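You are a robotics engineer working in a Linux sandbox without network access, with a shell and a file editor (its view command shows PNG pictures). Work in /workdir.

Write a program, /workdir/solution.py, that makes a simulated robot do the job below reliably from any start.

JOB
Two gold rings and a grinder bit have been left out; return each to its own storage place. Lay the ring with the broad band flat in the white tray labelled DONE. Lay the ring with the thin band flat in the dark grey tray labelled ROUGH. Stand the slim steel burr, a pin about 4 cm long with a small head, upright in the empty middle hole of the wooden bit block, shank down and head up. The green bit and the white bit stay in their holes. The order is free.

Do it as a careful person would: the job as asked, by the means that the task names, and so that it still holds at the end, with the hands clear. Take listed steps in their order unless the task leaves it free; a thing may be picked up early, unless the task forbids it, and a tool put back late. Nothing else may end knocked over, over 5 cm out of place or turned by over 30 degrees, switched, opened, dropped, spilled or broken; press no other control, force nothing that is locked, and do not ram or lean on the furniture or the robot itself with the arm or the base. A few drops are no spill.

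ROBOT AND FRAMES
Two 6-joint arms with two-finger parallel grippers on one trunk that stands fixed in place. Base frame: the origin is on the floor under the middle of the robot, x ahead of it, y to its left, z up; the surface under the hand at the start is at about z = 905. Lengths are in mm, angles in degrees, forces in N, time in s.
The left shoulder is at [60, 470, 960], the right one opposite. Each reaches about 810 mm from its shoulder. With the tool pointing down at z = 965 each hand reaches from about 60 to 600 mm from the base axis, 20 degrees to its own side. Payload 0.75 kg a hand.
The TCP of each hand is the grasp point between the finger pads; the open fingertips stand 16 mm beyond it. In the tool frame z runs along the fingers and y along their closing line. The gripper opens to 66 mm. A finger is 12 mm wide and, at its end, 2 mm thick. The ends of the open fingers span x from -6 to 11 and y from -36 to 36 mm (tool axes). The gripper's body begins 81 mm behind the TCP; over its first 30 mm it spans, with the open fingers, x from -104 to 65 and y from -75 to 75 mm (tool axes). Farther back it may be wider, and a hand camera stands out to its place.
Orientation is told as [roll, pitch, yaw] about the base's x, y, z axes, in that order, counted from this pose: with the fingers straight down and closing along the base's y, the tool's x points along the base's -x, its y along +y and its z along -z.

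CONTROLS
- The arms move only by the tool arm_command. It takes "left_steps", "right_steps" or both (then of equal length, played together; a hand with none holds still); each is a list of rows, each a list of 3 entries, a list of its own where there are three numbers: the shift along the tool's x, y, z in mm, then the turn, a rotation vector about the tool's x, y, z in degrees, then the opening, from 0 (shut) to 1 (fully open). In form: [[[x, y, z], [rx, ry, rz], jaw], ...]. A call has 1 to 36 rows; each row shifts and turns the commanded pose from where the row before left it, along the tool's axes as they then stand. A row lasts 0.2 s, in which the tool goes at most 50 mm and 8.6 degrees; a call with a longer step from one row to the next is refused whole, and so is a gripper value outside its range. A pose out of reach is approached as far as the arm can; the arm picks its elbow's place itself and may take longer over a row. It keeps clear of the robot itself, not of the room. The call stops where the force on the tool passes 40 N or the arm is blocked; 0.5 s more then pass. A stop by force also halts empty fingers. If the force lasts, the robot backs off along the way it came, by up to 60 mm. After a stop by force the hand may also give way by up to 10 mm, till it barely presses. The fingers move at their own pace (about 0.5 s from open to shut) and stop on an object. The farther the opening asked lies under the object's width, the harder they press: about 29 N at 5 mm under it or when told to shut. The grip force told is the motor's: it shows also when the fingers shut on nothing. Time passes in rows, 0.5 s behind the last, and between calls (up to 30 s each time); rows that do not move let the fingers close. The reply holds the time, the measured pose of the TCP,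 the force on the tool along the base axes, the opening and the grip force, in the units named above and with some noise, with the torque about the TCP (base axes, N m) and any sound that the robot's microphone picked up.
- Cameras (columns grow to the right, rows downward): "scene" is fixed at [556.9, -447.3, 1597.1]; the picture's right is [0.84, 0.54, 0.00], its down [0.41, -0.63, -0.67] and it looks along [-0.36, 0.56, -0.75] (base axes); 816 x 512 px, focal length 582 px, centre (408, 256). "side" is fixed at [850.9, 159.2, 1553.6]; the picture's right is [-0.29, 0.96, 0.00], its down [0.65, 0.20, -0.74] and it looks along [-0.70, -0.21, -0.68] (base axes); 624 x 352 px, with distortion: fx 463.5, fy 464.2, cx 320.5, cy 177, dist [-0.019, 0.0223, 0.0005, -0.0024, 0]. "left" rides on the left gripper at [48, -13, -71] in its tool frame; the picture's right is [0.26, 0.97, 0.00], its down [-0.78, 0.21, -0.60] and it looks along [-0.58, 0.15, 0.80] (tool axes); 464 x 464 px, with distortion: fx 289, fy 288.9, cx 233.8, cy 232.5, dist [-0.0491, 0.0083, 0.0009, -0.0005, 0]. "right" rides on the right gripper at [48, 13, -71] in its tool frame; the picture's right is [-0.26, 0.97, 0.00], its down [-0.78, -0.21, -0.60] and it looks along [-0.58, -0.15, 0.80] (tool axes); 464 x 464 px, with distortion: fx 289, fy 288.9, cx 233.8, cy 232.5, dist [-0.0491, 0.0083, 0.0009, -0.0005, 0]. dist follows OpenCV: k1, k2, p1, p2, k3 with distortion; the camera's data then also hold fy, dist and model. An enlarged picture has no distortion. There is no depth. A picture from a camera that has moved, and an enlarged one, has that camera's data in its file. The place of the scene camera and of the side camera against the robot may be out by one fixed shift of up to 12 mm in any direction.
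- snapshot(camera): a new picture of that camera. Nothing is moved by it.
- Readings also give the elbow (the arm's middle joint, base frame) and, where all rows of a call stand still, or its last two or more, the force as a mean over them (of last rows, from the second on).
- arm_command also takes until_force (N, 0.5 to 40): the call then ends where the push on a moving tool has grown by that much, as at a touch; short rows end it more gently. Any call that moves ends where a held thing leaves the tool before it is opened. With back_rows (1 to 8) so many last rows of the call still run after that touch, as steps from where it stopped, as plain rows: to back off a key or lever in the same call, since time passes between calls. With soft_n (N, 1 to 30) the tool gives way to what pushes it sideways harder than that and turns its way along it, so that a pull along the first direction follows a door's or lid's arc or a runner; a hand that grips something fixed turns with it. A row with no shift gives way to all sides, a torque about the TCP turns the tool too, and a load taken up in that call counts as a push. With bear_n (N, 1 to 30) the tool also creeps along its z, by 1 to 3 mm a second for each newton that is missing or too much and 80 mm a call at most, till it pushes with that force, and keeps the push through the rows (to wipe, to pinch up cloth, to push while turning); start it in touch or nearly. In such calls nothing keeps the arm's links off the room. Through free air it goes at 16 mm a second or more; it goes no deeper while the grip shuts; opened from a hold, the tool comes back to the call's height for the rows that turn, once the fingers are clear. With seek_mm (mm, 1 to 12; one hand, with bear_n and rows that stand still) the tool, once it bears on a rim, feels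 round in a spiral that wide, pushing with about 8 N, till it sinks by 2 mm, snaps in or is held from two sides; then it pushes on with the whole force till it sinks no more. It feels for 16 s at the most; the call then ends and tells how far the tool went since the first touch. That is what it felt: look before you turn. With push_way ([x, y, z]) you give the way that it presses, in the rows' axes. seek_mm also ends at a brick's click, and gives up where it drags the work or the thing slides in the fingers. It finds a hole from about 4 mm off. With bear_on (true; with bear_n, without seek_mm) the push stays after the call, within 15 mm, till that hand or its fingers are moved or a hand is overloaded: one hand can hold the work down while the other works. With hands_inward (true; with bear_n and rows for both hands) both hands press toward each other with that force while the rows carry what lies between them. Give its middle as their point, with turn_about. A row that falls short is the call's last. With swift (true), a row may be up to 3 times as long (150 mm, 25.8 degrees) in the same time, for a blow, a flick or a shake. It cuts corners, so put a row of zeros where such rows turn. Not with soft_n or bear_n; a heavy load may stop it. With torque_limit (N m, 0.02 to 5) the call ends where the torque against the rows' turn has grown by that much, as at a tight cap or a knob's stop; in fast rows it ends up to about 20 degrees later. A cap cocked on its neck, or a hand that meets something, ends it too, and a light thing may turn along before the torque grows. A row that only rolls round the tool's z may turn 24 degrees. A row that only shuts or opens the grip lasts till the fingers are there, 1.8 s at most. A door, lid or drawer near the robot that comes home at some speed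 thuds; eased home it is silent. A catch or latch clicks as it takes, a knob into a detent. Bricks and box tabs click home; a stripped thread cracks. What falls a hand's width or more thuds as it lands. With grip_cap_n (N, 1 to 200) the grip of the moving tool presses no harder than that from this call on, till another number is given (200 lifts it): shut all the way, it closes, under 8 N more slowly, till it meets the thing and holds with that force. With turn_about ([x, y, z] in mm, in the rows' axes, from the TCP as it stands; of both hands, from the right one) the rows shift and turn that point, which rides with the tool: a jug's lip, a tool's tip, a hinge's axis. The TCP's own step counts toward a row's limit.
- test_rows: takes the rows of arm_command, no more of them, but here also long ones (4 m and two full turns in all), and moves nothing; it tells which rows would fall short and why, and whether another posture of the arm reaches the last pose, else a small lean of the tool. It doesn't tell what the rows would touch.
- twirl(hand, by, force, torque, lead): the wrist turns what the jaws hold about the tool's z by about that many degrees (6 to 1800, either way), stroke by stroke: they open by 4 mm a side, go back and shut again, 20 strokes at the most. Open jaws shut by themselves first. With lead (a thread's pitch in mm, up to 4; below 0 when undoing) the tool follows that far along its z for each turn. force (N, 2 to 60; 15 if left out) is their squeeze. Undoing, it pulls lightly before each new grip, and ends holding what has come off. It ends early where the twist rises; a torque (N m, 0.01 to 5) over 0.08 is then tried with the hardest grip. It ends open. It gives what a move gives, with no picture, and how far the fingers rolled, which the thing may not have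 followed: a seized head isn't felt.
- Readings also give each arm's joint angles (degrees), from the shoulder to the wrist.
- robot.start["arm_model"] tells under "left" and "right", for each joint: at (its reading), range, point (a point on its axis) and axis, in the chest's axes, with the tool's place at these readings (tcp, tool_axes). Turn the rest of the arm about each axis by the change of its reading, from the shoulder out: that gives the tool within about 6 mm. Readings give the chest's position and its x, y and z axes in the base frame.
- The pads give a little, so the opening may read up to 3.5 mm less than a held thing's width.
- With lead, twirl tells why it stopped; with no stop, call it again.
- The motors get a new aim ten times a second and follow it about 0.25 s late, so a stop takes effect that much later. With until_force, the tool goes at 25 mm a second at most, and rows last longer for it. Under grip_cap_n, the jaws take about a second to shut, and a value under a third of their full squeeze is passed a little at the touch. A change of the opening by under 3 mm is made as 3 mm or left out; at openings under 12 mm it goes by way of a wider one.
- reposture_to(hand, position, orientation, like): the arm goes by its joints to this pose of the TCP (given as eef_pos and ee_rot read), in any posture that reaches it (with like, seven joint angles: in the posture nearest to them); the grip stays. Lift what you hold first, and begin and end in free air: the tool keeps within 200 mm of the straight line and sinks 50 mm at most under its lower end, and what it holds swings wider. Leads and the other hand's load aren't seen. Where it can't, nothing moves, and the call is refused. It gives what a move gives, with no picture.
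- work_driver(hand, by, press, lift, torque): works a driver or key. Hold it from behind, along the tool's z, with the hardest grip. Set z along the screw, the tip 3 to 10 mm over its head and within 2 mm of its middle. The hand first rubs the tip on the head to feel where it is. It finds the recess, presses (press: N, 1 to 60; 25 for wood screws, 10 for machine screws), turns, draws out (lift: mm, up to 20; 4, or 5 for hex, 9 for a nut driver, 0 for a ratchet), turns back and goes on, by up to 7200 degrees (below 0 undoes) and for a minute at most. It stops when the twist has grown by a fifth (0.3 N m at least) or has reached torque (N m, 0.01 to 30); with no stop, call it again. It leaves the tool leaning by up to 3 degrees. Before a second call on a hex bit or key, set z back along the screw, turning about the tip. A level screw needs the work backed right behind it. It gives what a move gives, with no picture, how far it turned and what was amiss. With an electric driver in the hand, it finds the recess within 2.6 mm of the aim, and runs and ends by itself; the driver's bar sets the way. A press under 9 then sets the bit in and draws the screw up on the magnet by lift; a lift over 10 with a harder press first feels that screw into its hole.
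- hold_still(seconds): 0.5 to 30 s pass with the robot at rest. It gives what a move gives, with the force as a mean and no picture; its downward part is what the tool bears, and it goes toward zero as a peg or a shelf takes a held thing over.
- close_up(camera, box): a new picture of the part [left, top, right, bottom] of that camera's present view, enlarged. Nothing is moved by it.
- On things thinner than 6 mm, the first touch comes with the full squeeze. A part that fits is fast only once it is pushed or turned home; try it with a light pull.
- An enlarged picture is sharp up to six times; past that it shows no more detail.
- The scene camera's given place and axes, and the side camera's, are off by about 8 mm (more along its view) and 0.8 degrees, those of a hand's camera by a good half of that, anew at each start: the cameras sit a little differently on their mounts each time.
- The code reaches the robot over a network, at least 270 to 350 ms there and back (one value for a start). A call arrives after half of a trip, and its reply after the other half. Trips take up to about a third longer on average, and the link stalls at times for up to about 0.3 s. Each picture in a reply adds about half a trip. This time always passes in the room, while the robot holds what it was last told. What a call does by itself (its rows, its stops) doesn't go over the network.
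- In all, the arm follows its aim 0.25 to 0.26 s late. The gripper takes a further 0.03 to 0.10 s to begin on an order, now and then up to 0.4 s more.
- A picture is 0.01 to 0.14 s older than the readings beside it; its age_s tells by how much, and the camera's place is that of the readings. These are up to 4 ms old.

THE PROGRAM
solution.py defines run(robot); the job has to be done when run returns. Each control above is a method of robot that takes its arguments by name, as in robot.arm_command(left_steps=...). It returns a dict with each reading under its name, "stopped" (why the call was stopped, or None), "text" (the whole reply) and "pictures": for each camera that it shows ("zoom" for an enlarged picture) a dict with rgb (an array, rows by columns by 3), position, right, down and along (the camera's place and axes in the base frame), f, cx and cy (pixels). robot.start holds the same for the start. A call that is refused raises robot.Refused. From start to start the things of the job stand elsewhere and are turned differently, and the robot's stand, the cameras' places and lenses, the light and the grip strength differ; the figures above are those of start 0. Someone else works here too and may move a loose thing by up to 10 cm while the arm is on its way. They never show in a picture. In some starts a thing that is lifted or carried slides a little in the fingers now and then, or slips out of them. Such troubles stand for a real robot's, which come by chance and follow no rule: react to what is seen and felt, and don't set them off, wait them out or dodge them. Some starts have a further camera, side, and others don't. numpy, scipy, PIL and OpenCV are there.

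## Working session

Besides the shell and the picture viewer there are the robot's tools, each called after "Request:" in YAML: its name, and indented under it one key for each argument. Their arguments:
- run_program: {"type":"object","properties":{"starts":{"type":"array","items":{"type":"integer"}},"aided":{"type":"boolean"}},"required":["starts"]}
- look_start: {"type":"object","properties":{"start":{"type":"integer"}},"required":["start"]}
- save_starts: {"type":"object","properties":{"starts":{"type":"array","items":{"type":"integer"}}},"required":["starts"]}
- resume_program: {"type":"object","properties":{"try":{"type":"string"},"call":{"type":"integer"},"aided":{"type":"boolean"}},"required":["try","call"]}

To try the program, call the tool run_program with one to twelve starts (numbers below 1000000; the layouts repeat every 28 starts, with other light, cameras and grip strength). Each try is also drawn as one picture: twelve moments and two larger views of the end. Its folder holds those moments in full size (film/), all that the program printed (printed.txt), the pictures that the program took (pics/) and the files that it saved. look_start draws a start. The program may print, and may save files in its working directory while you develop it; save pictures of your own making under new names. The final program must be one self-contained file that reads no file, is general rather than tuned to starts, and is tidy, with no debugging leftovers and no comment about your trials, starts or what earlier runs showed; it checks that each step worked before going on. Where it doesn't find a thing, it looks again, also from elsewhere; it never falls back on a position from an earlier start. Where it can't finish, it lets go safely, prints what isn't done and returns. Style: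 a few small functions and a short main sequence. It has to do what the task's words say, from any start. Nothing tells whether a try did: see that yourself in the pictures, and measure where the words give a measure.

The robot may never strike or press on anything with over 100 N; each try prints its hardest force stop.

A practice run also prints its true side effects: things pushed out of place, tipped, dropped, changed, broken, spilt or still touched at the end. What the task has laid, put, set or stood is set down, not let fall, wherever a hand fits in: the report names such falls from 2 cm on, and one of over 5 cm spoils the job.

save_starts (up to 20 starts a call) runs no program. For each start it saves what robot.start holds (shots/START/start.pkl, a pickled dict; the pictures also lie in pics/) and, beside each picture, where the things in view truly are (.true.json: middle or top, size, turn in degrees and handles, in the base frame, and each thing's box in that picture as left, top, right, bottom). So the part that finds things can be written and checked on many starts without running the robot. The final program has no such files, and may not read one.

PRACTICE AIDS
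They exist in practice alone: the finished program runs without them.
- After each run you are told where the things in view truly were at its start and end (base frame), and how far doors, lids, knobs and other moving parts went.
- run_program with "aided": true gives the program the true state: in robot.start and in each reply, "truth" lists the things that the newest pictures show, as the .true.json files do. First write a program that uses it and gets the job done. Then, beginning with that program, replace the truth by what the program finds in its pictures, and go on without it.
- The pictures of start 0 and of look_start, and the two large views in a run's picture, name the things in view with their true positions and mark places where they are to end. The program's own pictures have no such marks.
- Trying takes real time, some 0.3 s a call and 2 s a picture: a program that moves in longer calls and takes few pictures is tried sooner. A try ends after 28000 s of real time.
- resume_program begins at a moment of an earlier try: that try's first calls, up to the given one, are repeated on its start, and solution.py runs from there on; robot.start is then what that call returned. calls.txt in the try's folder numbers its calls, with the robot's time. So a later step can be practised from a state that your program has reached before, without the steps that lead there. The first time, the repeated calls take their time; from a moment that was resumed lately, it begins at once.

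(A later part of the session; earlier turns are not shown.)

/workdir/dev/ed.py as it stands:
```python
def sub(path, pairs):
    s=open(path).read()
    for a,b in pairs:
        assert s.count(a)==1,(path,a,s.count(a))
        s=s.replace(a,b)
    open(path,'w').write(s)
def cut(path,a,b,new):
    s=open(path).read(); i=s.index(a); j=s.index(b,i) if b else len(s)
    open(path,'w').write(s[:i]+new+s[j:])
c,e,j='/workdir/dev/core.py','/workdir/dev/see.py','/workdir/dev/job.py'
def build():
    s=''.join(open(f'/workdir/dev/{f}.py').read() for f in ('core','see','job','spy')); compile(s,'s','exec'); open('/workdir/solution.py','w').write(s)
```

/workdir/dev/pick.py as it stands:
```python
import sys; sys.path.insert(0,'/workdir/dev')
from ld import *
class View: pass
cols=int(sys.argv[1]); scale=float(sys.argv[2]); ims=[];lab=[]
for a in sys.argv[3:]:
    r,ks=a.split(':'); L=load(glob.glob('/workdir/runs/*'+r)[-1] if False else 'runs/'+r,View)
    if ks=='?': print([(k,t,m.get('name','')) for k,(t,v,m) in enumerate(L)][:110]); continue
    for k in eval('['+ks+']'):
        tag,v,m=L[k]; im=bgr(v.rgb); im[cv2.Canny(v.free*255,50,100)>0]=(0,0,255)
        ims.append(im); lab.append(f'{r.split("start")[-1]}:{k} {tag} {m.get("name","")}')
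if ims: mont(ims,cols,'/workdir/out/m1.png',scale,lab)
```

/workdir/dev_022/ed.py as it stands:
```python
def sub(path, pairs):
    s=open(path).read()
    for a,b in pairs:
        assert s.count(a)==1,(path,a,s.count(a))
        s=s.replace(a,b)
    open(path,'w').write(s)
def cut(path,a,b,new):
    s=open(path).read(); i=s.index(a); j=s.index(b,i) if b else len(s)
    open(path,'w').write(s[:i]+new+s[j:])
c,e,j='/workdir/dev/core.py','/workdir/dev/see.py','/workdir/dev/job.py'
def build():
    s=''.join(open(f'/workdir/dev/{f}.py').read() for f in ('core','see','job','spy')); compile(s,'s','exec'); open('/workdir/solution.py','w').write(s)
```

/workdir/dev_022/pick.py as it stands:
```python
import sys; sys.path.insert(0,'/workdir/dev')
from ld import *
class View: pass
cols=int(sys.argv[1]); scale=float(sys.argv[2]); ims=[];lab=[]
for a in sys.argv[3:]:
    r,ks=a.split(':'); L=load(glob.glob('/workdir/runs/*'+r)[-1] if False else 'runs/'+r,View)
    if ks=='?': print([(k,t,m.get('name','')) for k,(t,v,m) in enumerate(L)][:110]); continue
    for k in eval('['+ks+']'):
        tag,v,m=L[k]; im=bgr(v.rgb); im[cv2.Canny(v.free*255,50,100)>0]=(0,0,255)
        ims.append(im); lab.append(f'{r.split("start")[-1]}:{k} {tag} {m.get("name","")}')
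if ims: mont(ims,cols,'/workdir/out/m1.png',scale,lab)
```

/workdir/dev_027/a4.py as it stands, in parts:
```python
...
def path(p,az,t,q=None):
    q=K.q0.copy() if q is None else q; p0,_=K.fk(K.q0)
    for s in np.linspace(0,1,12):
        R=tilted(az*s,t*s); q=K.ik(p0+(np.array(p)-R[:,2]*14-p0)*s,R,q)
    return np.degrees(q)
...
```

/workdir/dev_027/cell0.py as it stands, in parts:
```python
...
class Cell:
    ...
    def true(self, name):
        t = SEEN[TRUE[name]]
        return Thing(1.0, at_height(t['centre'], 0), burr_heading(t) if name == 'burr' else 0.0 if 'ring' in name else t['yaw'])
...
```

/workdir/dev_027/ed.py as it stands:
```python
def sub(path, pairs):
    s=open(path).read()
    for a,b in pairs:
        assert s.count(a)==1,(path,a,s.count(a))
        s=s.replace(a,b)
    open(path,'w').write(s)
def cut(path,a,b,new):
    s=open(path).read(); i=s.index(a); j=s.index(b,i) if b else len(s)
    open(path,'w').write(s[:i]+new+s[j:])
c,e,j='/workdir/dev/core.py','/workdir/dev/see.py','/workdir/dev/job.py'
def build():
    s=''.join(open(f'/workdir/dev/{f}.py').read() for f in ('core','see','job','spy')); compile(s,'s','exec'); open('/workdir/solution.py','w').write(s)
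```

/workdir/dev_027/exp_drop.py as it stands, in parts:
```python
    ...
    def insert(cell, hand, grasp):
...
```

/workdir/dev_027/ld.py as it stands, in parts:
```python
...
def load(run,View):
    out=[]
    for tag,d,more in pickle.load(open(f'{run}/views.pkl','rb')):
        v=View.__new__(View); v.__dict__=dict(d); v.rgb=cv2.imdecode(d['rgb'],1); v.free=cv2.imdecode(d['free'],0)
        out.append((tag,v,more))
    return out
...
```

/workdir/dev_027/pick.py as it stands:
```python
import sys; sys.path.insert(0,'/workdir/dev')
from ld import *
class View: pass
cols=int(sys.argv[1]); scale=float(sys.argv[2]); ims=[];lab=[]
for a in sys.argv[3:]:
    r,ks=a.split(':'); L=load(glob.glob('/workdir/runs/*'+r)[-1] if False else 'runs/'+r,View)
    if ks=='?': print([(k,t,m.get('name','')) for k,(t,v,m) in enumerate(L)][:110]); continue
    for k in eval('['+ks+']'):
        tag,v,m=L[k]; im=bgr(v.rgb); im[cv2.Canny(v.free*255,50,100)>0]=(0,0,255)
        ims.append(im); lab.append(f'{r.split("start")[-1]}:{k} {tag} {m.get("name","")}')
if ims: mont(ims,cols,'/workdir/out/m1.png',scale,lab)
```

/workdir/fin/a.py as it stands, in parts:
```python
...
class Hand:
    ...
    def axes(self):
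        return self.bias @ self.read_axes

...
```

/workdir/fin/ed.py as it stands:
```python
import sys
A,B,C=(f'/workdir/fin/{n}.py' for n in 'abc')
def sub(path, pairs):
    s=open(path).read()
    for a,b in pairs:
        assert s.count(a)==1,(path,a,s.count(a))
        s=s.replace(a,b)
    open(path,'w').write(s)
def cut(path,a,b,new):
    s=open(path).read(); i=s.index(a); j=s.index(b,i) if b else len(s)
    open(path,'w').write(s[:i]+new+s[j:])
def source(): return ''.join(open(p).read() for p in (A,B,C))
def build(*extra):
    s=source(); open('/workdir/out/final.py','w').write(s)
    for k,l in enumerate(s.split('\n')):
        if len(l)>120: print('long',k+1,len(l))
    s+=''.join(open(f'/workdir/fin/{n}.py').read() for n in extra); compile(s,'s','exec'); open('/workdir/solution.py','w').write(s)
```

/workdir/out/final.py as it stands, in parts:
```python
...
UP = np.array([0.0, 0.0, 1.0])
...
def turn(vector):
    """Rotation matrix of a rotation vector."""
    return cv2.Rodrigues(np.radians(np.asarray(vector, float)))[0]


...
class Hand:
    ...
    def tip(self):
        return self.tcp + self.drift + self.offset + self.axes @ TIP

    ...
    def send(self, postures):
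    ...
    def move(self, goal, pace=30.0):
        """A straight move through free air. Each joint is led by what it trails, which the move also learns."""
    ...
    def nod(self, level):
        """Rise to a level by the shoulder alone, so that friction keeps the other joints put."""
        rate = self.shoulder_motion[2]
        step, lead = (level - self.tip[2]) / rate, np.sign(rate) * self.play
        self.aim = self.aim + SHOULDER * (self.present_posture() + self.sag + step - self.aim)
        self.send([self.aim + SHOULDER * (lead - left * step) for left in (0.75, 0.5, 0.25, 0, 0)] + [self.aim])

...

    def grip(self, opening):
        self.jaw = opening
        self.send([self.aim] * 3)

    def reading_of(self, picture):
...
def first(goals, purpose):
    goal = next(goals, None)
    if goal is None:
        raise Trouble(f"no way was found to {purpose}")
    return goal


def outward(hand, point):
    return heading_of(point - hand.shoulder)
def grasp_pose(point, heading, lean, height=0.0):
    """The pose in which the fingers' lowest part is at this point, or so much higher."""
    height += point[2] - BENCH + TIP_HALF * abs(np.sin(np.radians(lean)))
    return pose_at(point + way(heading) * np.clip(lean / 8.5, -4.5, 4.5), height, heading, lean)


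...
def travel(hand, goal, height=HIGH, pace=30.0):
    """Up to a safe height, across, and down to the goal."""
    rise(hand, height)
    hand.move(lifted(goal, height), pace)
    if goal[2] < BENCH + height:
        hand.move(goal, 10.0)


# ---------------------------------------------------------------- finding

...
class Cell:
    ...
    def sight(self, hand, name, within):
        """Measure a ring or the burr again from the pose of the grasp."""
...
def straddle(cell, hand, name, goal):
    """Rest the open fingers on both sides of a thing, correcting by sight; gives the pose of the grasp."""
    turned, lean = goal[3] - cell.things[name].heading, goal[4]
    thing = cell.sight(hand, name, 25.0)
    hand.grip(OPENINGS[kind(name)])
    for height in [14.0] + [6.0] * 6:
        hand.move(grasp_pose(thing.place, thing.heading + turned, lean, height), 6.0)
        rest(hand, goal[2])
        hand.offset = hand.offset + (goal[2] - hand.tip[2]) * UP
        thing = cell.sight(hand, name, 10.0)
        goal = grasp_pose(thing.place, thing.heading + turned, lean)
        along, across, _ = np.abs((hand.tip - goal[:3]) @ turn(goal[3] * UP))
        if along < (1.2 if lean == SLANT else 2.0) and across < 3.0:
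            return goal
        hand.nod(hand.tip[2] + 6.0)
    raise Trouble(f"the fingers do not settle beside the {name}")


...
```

```bash
cd /workdir; grep -n "thin ring\|grey tray\|SURVEY" runs/037_start2013/log.txt | cut -c1-150; python3 - <<'E'
import glob,re,numpy as np
out=[]
for p in sorted(glob.glob('/workdir/runs/03[057]*/log.txt')):
    seq=[]
    for l in open(p):
        m=re.match(r'\s*sight burr \S+ \[(.*?)\] h(\S+) t\S+ tip \[(.*?)\]',l)
        if m:
            b=np.array(m[1].split(),float); h=np.radians(float(m[2])); t=np.array(m[3].split(),float)
            if t[2]>940: seq=[]; out.append(seq)
            elif abs(t[2]-908.1)<0.5: seq.append(round(float((t[:2]-b)@[np.cos(h),np.sin(h)]+4.47),1))
print([s for s in out if s])
E
```

```text
2:SURVEY 1
5: leads grey tray [(0.69, 447.0, -41.0)]
6: LOOK grey tray right [447. -41.] ['0.50 [416.81 -43.95] h89 t-0.66'] 29 
9: leads thin ring [(0.88, 340.0, 73.0), (0.45, 529.0, 61.0)]
10: LOOK thin ring left [340.  73.] ['0.88 [337.02  74.96] h0 t5.46'] 31 
11:TROUBLE what was taken for the broad ring is the thin ring
29: LOOK grey tray right [417. -44.] ['0.63 [438.61 -35.47] h89 t-0.65'] 40 
30: LOOK thin ring right [302. -24.] ['0.94 [297.57 -32.3 ] h0 t3.39'] 41 
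31:  sight thin ring 0.95 [297.92 -31.02] h0 t3.39 tip [294.91 -32.1  977.81] offset 0.0
34:  sight thin ring 0.92 [297.74 -31.29] h0 t3.39 tip [296.46 -33.1  904.93] offset -0.6
37:  sight thin ring 0.93 [297.73 -30.93] h0 t3.39 tip [298.17 -30.47 904.94] offset -0.4
42: LOOK grey tray right [439. -35.] ['0.58 [436.7  -28.76] h90 t-0.66'] 45 
43: LOOK thin ring right [439. -34.] ['0.90 [436.4  -32.09] h0 t3.45'] 46 
44:GOAL True the thin ring lying in the grey tray
81: LOOK grey tray right [437. -29.] ['0.47 [414.14 -39.32] h89 t-0.67'] 71 
82: MISS thin ring right [436. -32.] [] 72 
83: MISS thin ring right [436.  26.] [] 73 
84: MISS thin ring right [436. -90.] [] 74 
85: MISS thin ring right [494. -32.] [] 75 
86: MISS thin ring right [378. -32.] [] 76 
87: MISS thin ring right [494.  26.] [] 77 
88: MISS thin ring right [494. -90.] [] 78 
89: MISS thin ring right [378.  26.] [] 79 
90: MISS thin ring right [378. -90.] [] 80 
91:SURVEY 2
92: leads thin ring [(0.85, 440.0, -35.0), (0.45, 529.0, 73.0)]
93: LOOK thin ring right [440. -35.] ['0.91 [435.83 -32.21] h0 t3.54'] 91 
94:GOAL True the thin ring lying in the grey tray
[[0.8, 1.2, 1.7, 0.2], [3.6, 0.1], [-1.3, -1.4, -1.7, -0.9], [-0.9], [1.8, 0.1], [0.5], [2.3, 2.5, 1.0], [-0.7, 1.1], [-1.4, 0.1], [-0.6], [2.6, 1.0], [-1.9, -1.6, 0.3], [-1.5, -0.2], [-0.0, 0.6], [1.0], [-2.9, -0.5], [-0.7], [2.0, 2.0, 0.6], [-0.8, -0.6], [-0.5], [1.7, 1.8, 1.4, -0.1], [-0.6, -0.3], [-2.9, 1.7, 1.7, -0.3], [-0.1], [-2.7, -1.9, -1.9, -2.2, -1.9, -1.5, -2.0], [-1.8, 0.4], [-2.4], [-4.7, 0.6], [-2.9, -1.8, -1.3, 0.1], [-1.4, -0.8], [2.8, 1.8, 2.1, 0.7], [-3.5, -2.1, -0.4], [-1.5, 0.2]]
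```

```bash
cd /workdir; python3 dev/pick.py 5 0.6 037_start2013:29,40,45,46,71,72,73,75,76,91; python3 - <<'E'
import sys; sys.path.insert(0,'/workdir/dev')
from ld import *
class View: pass
L=load('runs/037_start2013',View)
for k in (29,40,45,46,70,71,72,73,74,75,76,91):
    t,v,m=L[k]; print(k,t,m['name'],v.tcp,v.place,v.axes[:,2],v.focal,v.centre)
E
```

```text
29 look_at grey tray [ 412.47  -78.37 1032.98] [ 375.85 -100.92 1106.52] [ 0.49  0.32 -0.81] [289.  288.9] [233.8 232.5]
40 look_at grey tray [ 382.54  -83.36 1042.18] [ 346.32 -108.16 1115.2 ] [ 0.49  0.34 -0.8 ] [289.  288.9] [233.8 232.5]
45 look_at grey tray [ 403.93  -72.69 1027.73] [ 368.38  -95.63 1101.68] [ 0.48  0.32 -0.81] [289.  288.9] [233.8 232.5]
46 look_at thin ring [ 379.35 -103.41  986.97] [ 343.18 -127.03 1060.4 ] [ 0.49  0.33 -0.81] [1021.9 1021.9] [109.2 131.8]
70 look_at broad ring [246.43 331.08 991.19] [ 194.51  351.79 1063.41] [ 0.55 -0.22 -0.8 ] [1073. 1073.] [345.6 136.4]
71 look_at grey tray [ 403.12  -67.64 1028.82] [ 367.44  -90.99 1102.57] [ 0.48  0.33 -0.81] [289.  288.9] [233.8 232.5]
72 look_at thin ring [ 375.07 -100.94  995.02] [ 337.7  -126.04 1067.35] [ 0.5   0.35 -0.79] [1081.9 1081.9] [127.2 213.1]
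73 look_at thin ring [372.43 -51.76 997.74] [ 337.16  -78.97 1070.36] [ 0.47  0.38 -0.8 ] [1108.8 1108.8] [126.2 148.8]
74 look_at thin ring [ 374.82 -148.06  987.26] [ 336.77 -169.58 1060.39] [ 0.51  0.3  -0.8 ] [1023.2 1023.2] [134.4 187.4]
75 look_at thin ring [429.81 -98.93 993.41] [ 391.62 -120.63 1066.4 ] [ 0.52  0.3  -0.8 ] [1063.6 1063.6] [108.3 179.9]
76 look_at thin ring [ 327.07 -104.95  987.35] [ 292.68 -131.8  1060.52] [ 0.46  0.37 -0.8 ] [1030.6 1030.6] [110.2 170.7]
91 look_at thin ring [ 383.43 -103.79  992.1 ] [ 346.31 -128.07 1064.84] [ 0.5   0.34 -0.8 ] [1047.1 1047.1] [102.8 195.4]
```

View /workdir/out/m1.png

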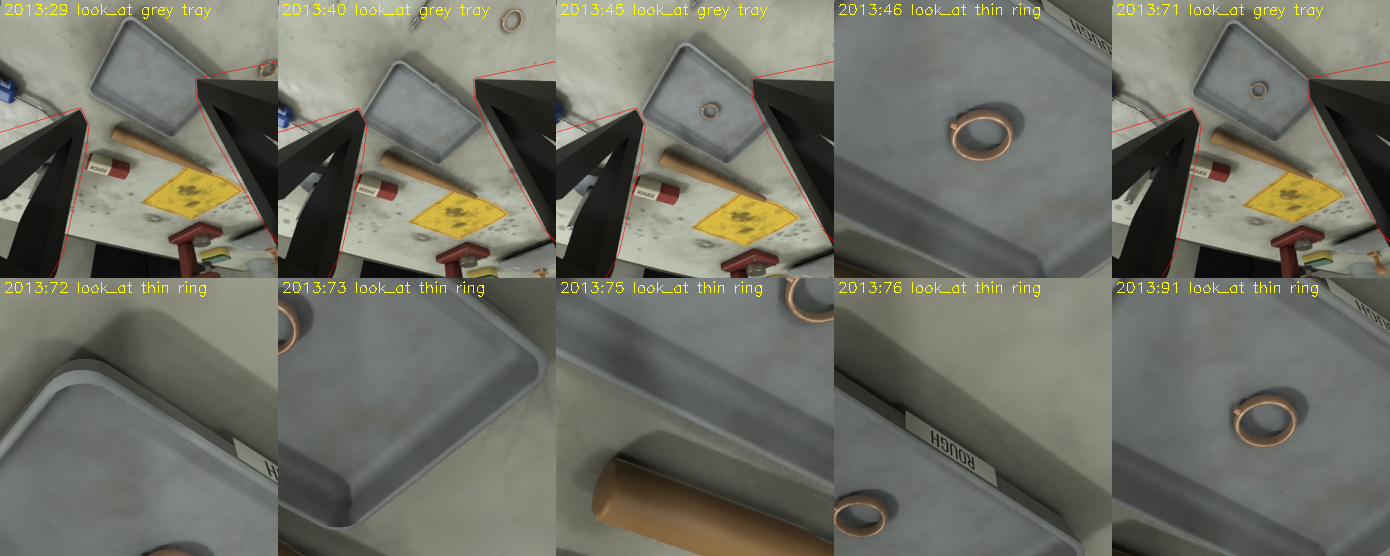

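```bash
cd /workdir; python3 - <<'E'
import glob,re,json,numpy as np
r='runs/037_start2013'
calls=[l.split() for l in open(r+'/calls.txt')]
pic=[i for i,c in enumerate(calls) if c[3] in('snapshot','close_up')]
files=sorted(f for f in glob.glob(r+'/pics/*.json') if not f.split('/')[-1].startswith('000'))
print(len(pic),len(files))
for n,(i,f) in enumerate(zip(pic,files)):
    d=json.load(open(f))
    if np.linalg.norm(np.array(d['position'])[:2]-[350,-110])<70 and d['position'][2]>1055 and d['position'][2]<1130:
        print(calls[i][0],f.split('/')[-1],'prev dur',round(float(calls[i-1][1])-float(calls[i-2][1]),1),'own',round(float(calls[i][1])-float(calls[i-1][1]),2),d['position'],d['along'],d['age_s'])
print()
for p in sorted(glob.glob('runs/03[057]*/log.txt')+glob.glob('runs/02[68]*/log.txt')):
    last={}; o=[]
    for l in open(p):
        m=re.match(r"\s*LOOK (white tray|grey tray|block) (\w+) \[.*?\] \['(\S+) \[(.*?)\]",l)
        if 'taken for the white' in l: last={}
        if m:
            x=np.array(m[4].split(),float); k=(m[1],m[2])
            if k in last and np.linalg.norm(x-last[k])>10: o.append((k,(x-last[k]).round(),m[3]))
            last[k]=x
    if o: print(p.split('/')[1],o)
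E
```

```text
75 75
28 036_right.json prev dur 3.8 own 0.3 [373.4, -101.0, 1106.4] [0.4833, 0.2684, -0.8334] 0.047
84 104_right.json prev dur 3.5 own 0.3 [344.0, -108.4, 1115.1] [0.4767, 0.2973, -0.8273] 0.026
133 159_right.json prev dur 2.0 own 0.3 [366.0, -95.8, 1101.6] [0.47, 0.2745, -0.8389] 0.045
135 161_zoom.json prev dur 2.4 own 0.3 [340.8, -127.2, 1060.3] [0.477, 0.2823, -0.8323] 0.049
141 168_zoom.json prev dur 7.6 own 0.4 [357.7, -91.6, 1072.1] [-0.059, -0.1982, -0.9784] 0.024
245 280_right.json prev dur 4.0 own 0.4 [365.1, -91.2, 1102.5] [0.471, 0.28, -0.8365] 0.048
247 282_zoom.json prev dur 2.4 own 0.3 [335.3, -126.2, 1067.2] [0.4909, 0.2991, -0.8183] 0.039
249 284_zoom.json prev dur 3.2 own 0.3 [335.0, -79.4, 1070.3] [0.4634, 0.3287, -0.8229] 0.041
251 286_zoom.json prev dur 3.9 own 0.3 [334.2, -169.5, 1060.2] [0.5012, 0.2533, -0.8274] 0.017
253 288_zoom.json prev dur 3.5 own 0.3 [389.0, -120.5, 1066.2] [0.5035, 0.2544, -0.8257] 0.049
255 290_zoom.json prev dur 3.5 own 0.3 [290.6, -132.3, 1060.5] [0.4523, 0.3261, -0.8301] 0.021
257 293_zoom.json prev dur 3.7 own 0.3 [362.9, -101.4, 1065.3] [0.491, 0.289, -0.8218] 0.017
259 295_zoom.json prev dur 3.6 own 0.3 [387.3, -167.0, 1060.2] [0.5167, 0.2161, -0.8284] 0.046
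261 297_zoom.json prev dur 3.6 own 0.4 [295.5, -76.6, 1065.4] [0.4285, 0.3574, -0.8299] 0.049
287 325_zoom.json prev dur 3.8 own 0.3 [343.9, -128.2, 1064.7] [0.4882, 0.2892, -0.8235] 0.035

028_start1201 [(('grey tray', 'right'), array([-24.,  -9.]), '0.53'), (('grey tray', 'right'), array([21., 13.]), '0.62')]
030_start1221 [(('grey tray', 'left'), array([20., -8.]), '0.59'), (('grey tray', 'left'), array([-18.,  10.]), '0.61')]
030_start1242 [(('grey tray', 'left'), array([-14.,   8.]), '0.60'), (('grey tray', 'left'), array([19., -5.]), '0.61')]
035_start2011 [(('grey tray', 'left'), array([-20.,   6.]), '0.59')]
037_start2011 [(('grey tray', 'left'), array([-18.,  14.]), '0.61'), (('grey tray', 'left'), array([ 19., -10.]), '0.60')]
037_start2013 [(('grey tray', 'right'), array([22.,  8.]), '0.63'), (('grey tray', 'right'), array([-23., -11.]), '0.47')]
```

```bash
cd /workdir; cat > solution.py <<'E'
import cv2, numpy as np
def run(robot):
    ims = []
    def shots(n):
        for k in range(n):
            r = robot.snapshot(camera="right"); p = r["pictures"]["right"]
            ims.append((r.get("clock"), np.float32(p["rgb"].mean(-1))[20:330, 150:320], p["position"], p["along"]))
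        last = ims[-1][1]
        for t, im, pos, along in ims:
            m = cv2.matchTemplate(im, last[90:220, 30:140], cv2.TM_CCOEFF_NORMED)
            print(t, np.subtract(cv2.minMaxLoc(m)[3], (30, 90)), round(float(m.max()), 2), np.round(pos, 1), np.round(along, 3))
    print(robot.start["clock"], robot.start["right_joint angles"], robot.start["right_contact_force"], robot.start["right_wrist_torque"])
    shots(10)
    r = robot.hold_still(seconds=3); print(r["right_joint angles"], r["right_contact_force"], r["right_wrist_torque"]); ims[:] = ims[-1:]
    shots(3)
E
```

```text
(no output)
```

Request:
resume_program:
  try: "037_start2013"
  call: 244

```text
start 2013: the program ran to its end; ended at 445 s after 14 calls; force stops 0; side effects: none; picture: runs/038_start2013/film.png
truly, at the start (base frame, mm): broad cast ring middle [339.0, 75.0, 908.0], turned -76.0 degrees; white ring tray top [322.0, 284.0, 908.0], turned 30.0 degrees; rough ring middle [291.0, -23.0, 907.0], turned -66.0 degrees; grey ring tray top [436.0, -28.0, 908.0], turned 90.0 degrees; steel burr bit middle [339.0, -100.0, 908.0], turned 90.0 degrees; bit block middle hole top [355.0, -279.0, 915.0], turned 21.0 degrees; white ring tray middle [322.0, 284.0, 913.0], turned 30.0 degrees; green rubber point middle [328.0, -290.0, 936.0], turned 21.0 degrees; white felt bob middle [383.0, -268.0, 935.0], turned 21.0 degrees; grey ring tray middle [436.0, -28.0, 913.0], turned 90.0 degrees; wooden bit block middle [355.0, -279.0, 915.0], turned 21.0 degrees; wooden ring stick middle [518.0, 60.0, 916.0], turned 94.0 degrees; blow gun trigger middle [522.0, -213.0, 914.0], turned to -0.0 degrees (shut 0.0, open 14.0); blue blow gun middle [546.0, -185.0, 914.0],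 turned 90.0 degrees; red rouge bar middle [600.0, -10.0, 916.0], turned 100.0 degrees; yellow polishing cloth middle [602.0, 202.0, 906.0], its own corners [[690.0, 118.0, 906.0], [686.0, 285.0, 907.0], [519.0, 283.0, 908.0], [522.0, 117.0, 906.0]], 100% lying open
truly, at the end (base frame, mm): broad cast ring middle [318.0, 280.0, 912.0], turned -51.0 degrees; white ring tray top [319.0, 280.0, 908.0], turned 30.0 degrees; rough ring middle [432.0, -25.0, 911.0], turned -81.0 degrees; grey ring tray top [433.0, -24.0, 908.0], turned 89.0 degrees; steel burr bit middle [355.0, -278.0, 934.0], turned -170.0 degrees; bit block middle hole top [355.0, -279.0, 915.0], turned 21.0 degrees; grey ring tray middle [433.0, -24.0, 913.0], turned 89.0 degrees; wooden ring stick middle [518.0, 60.0, 916.0], turned 94.0 degrees; white ring tray middle [319.0, 280.0, 913.0], turned 30.0 degrees; white felt bob middle [383.0, -268.0, 935.0], turned 21.0 degrees; blow gun trigger middle [522.0, -213.0, 914.0], turned to -0.0 degrees (shut 0.0, open 14.0); red rouge bar middle [600.0, -10.0, 916.0], turned 100.0 degrees; blue blow gun middle [546.0, -185.0, 914.0], turned 90.0 degrees; wooden bit block middle [355.0, -279.0, 915.0], turned 21.0 degrees; green rubber point middle [328.0, -290.0, 936.0], turned 21.0 degrees; steel ring peg middle [650.0, -100.0, 947.0], turned 90.0 degrees
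truly, parts that move: blow gun trigger turns from 0 (shut) to 14 (open) degrees: -0 at the start, -0 to -0 on the way, -0 at the end; red air cock turns from 0 (shut) to 90 (open) degrees: 90 at the start, 90 to 90 on the way, 90 at the end; press ram slides from 0 (shut) to 42 (open) mm: 0 at the start, 0 to 0 on the way, 0 at the end
434.8 [49.8, 49.7, 0.0, 16.8, -0.8, 117.4, 1.3] [11.5, 11.9, 1.8] [-0.19, 0.11, 0.03]
None [ -6 -36] 0.93 [ 364.9  -91.4 1102.2] [ 0.471  0.28  -0.836]
None [ -2 -13] 0.98 [ 364.5  -91.4 1102.9] [ 0.472  0.281 -0.836]
None [0 0] 0.99 [ 364.5  -91.4 1101.6] [ 0.468  0.277 -0.839]
None [0 0] 0.99 [ 364.5  -91.4 1101.6] [ 0.468  0.277 -0.839]
None [0 0] 1.0 [ 364.4  -91.4 1101.7] [ 0.468  0.277 -0.839]
None [0 0] 1.0 [ 364.4  -91.5 1101.7] [ 0.468  0.277 -0.839]
None [0 0] 1.0 [ 364.4  -91.5 1101.8] [ 0.468  0.277 -0.839]
None [0 0] 1.0 [ 364.3  -91.5 1101.8] [ 0.468  0.277 -0.839]
None [0 0] 1.0 [ 364.3  -91.5 1101.9] [ 0.468  0.277 -0.839]
None [0 0] 1.0 [ 364.3  -91.5 1102. ] [ 0.468  0.277 -0.839]
[49.8, 49.2, 0.0, 17.8, -0.8, 117.0, 1.3] [7.8, 9.3, 0.9] [-0.17, 0.1, 0.02]
None [0 0] 0.99 [ 364.3  -91.5 1102. ] [ 0.468  0.277 -0.839]
None [0 0] 1.0 [ 364.3  -91.8 1102.6] [ 0.469  0.278 -0.838]
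None [0 0] 1.0 [ 364.3  -91.8 1102.7] [ 0.469  0.278 -0.838]
None [0 0] 1.0 [ 364.2  -91.8 1102.7] [ 0.469  0.278 -0.838]
```

```bash
cd /workdir; cat > solution.py <<'E'
import cv2, numpy as np
def run(robot):
    def shots(tag, n=4):
        ims = [np.float32(robot.snapshot(camera="right")["pictures"]["right"]["rgb"].mean(-1))[0:350, 150:320] for k in range(n)]
        print(tag, [tuple(int(v) for v in np.subtract(cv2.minMaxLoc(cv2.matchTemplate(im, ims[-1][110:240, 30:140], cv2.TM_CCOEFF_NORMED))[3], (30, 110))) for im in ims])
    still = [[0, 0, 0], [0, 0, 0], 1]
    def go(x, z, n, wait):
        r = robot.arm_command(right_steps=[[[x, 0, z], [0, 0, 0], 1]] * n + [still])
        if wait: r = robot.arm_command(right_steps=[still] * 3)
        shots(f"x {x * n} z {z * n} wait {wait} elbow {r['right_joint angles'][3]}")
    robot.arm_command(right_steps=[still] * 3); shots("still")
    for wait in (0, 1):
        go(22, 17, 2, wait); go(-22, -17, 2, wait); go(28, 0, 4, wait); go(-28, 0, 3, wait); go(-28, 0, 1, wait)
E
```

```text
(no output)
```

Request:
resume_program:
  try: "037_start2013"
  call: 244

```text
start 2013: the program ran to its end; ended at 481 s after 60 calls; force stops 0; side effects: none; picture: runs/039_start2013/film.png
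truly, at the start (base frame, mm): broad cast ring middle [339.0, 75.0, 908.0], turned -76.0 degrees; white ring tray top [322.0, 284.0, 908.0], turned 30.0 degrees; rough ring middle [291.0, -23.0, 907.0], turned -66.0 degrees; grey ring tray top [436.0, -28.0, 908.0], turned 90.0 degrees; steel burr bit middle [339.0, -100.0, 908.0], turned 90.0 degrees; bit block middle hole top [355.0, -279.0, 915.0], turned 21.0 degrees; white ring tray middle [322.0, 284.0, 913.0], turned 30.0 degrees; green rubber point middle [328.0, -290.0, 936.0], turned 21.0 degrees; white felt bob middle [383.0, -268.0, 935.0], turned 21.0 degrees; grey ring tray middle [436.0, -28.0, 913.0], turned 90.0 degrees; wooden bit block middle [355.0, -279.0, 915.0], turned 21.0 degrees; wooden ring stick middle [518.0, 60.0, 916.0], turned 94.0 degrees; blow gun trigger middle [522.0, -213.0, 914.0], turned to -0.0 degrees (shut 0.0, open 14.0); blue blow gun middle [546.0, -185.0, 914.0], turned 90.0 degrees; red rouge bar middle [600.0, -10.0, 916.0], turned 100.0 degrees; yellow polishing cloth middle [602.0, 202.0, 906.0], its own corners [[690.0, 118.0, 906.0], [686.0, 285.0, 907.0], [519.0, 283.0, 908.0], [522.0, 117.0, 906.0]], 100% lying open
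truly, at the end (base frame, mm): broad cast ring middle [318.0, 280.0, 912.0], turned -51.0 degrees; white ring tray top [319.0, 280.0, 908.0], turned 30.0 degrees; rough ring middle [432.0, -25.0, 911.0], turned -81.0 degrees; grey ring tray top [433.0, -24.0, 908.0], turned 89.0 degrees; steel burr bit middle [355.0, -278.0, 934.0], turned -170.0 degrees; bit block middle hole top [355.0, -279.0, 915.0], turned 21.0 degrees; grey ring tray middle [433.0, -24.0, 913.0], turned 89.0 degrees; wooden ring stick middle [518.0, 60.0, 916.0], turned 94.0 degrees; white ring tray middle [319.0, 280.0, 913.0], turned 30.0 degrees; white felt bob middle [383.0, -268.0, 935.0], turned 21.0 degrees; blow gun trigger middle [522.0, -213.0, 914.0], turned to -0.0 degrees (shut 0.0, open 14.0); red rouge bar middle [600.0, -10.0, 916.0], turned 100.0 degrees; blue blow gun middle [546.0, -185.0, 914.0], turned 90.0 degrees; wooden bit block middle [355.0, -279.0, 915.0], turned 21.0 degrees; green rubber point middle [328.0, -290.0, 936.0], turned 21.0 degrees; steel ring peg middle [650.0, -100.0, 947.0], turned 90.0 degrees
truly, parts that move: blow gun trigger turns from 0 (shut) to 14 (open) degrees: -0 at the start, -0 to -0 on the way, -0 at the end; bench scale tare button slides from 0 (shut) to 2 (open) mm: -0 at the start, -0 to -0 on the way, -0 at the end
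still [(0, 0), (0, 0), (0, 0), (0, 0)]
x 44 z 34 wait 0 elbow 62.7 [(12, 78), (7, 42), (2, 12), (0, 0)]
x -44 z -34 wait 0 elbow 14.7 [(-9, -47), (-7, -36), (-2, -11), (0, 0)]
x 112 z 0 wait 0 elbow 76.7 [(11, 66), (6, 35), (1, 6), (0, 0)]
x -84 z 0 wait 0 elbow 46.1 [(0, 0), (0, 0), (0, 0), (0, 0)]
x -28 z 0 wait 0 elbow 24.2 [(-3, -15), (0, 0), (0, 0), (0, 0)]
x 44 z 34 wait 1 elbow 63.1 [(0, 1), (0, 1), (0, 0), (0, 0)]
x -44 z -34 wait 1 elbow 22.6 [(0, 0), (0, 0), (0, 0), (0, 0)]
x 112 z 0 wait 1 elbow 77.4 [(0, 1), (0, 1), (0, 0), (0, 0)]
x -84 z 0 wait 1 elbow 45.2 [(0, 0), (0, 0), (0, 0), (0, 0)]
x -28 z 0 wait 1 elbow 19.8 [(0, 0), (0, 0), (0, 0), (0, 0)]
```

```bash
cd /workdir/fin && python3 - <<'E'
from ed import *
sub(A,[('''    def grip(self, opening):
        self.jaw = opening
        self.send([self.aim] * 3)
''','''    def settle(self):
        self.send([self.aim] * 3)

    def grip(self, opening):
        self.jaw = opening
        self.settle()
''')])
sub(C,[('''    """Up to a safe height, across, and down to the goal."""''','''    """Up to a safe height, across, and down to the goal; there the arm comes to rest, so that pictures are true."""'''),
('''        hand.move(goal, 10.0)

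''','''        hand.move(goal, 10.0)
    hand.settle()

'''),
('''    thing = cell.sight(hand, name, 25.0)
''','''    thing, beyond = cell.sight(hand, name, 25.0), np.zeros(3)
'''),
('''        hand.move(grasp_pose(thing.place, thing.heading + turned, lean, height), 6.0)
''','''        hand.move(grasp_pose(thing.place + beyond, thing.heading + turned, lean, height), 6.0)
'''),
('''        along, across, _ = np.abs((hand.tip - goal[:3]) @ turn(goal[3] * UP))
''','''        miss = goal[:3] - hand.tip
        along, across, _ = np.abs(miss @ turn(goal[3] * UP))
'''),
('''            return goal
        hand.nod(hand.tip[2] + 6.0)
''','''            return goal
        beyond += 0.4 * np.clip(miss, -3, 3)     # make up for what friction keeps back
        hand.nod(hand.tip[2] + 6.0)
''')])
build('spy')
E
cd ..; diff out/final_031.py out/final.py | grep -c '^[<>]'; sed -n '/^def travel/,/^# ---/p;/^def rest/,/^def put_down/p' out/final.py
```

```text
48
def travel(hand, goal, height=HIGH, pace=30.0):
    """Up to a safe height, across, and down to the goal; there the arm comes to rest, so that pictures are true."""
    rise(hand, height)
    hand.move(lifted(goal, height), pace)
    if goal[2] < BENCH + height:
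        hand.move(goal, 10.0)
    hand.settle()


# ---------------------------------------------------------------- finding
def rest(hand, level):
    hand.touch(level)
    hand.ease()
    if not -18 < hand.tip[2] - level < 15:
        raise Trouble(f"the {hand.name} hand does not find the surface where it should be")


def straddle(cell, hand, name, goal):
    """Rest the open fingers on both sides of a thing, correcting by sight; gives the pose of the grasp."""
    turned, lean = goal[3] - cell.things[name].heading, goal[4]
    thing, beyond = cell.sight(hand, name, 25.0), np.zeros(3)
    hand.grip(OPENINGS[kind(name)])
    for height in [14.0] + [6.0] * 6:
        hand.move(grasp_pose(thing.place + beyond, thing.heading + turned, lean, height), 6.0)
        rest(hand, goal[2])
        hand.offset = hand.offset + (goal[2] - hand.tip[2]) * UP
        thing = cell.sight(hand, name, 10.0)
        goal = grasp_pose(thing.place, thing.heading + turned, lean)
        miss = goal[:3] - hand.tip
        along, across, _ = np.abs(miss @ turn(goal[3] * UP))
        if along < (1.2 if lean == SLANT else 2.0) and across < 3.0:
            return goal
        beyond += 0.4 * np.clip(miss, -3, 3)     # make up for what friction keeps back
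        hand.nod(hand.tip[2] + 6.0)
    raise Trouble(f"the fingers do not settle beside the {name}")


def let_go(cell, hand, place, opening):
    name, cell.held = cell.held, None
    cell.things[name] = cell.things[name]._replace(place=at_height(place, 0))
    hand.grip(opening)


def pick(cell, hand, name, goal):
    """Grip a thing. It counts as held as soon as the fingers begin to close, in case the arm is stopped then."""
    travel(cell.take(hand), lifted(goal, HIGH))
    cell.held_from = straddle(cell, hand, name, goal)
    cell.held = name
    hand.grip(0.0)
    least, most = WIDTHS[kind(name)]
    if not least < hand.opening < most:
        let_go(cell, hand, hand.tip, OPENINGS[kind(name)])
        raise Trouble(f"the {name} was not gripped")


def put_down(cell, hand, goal):
```

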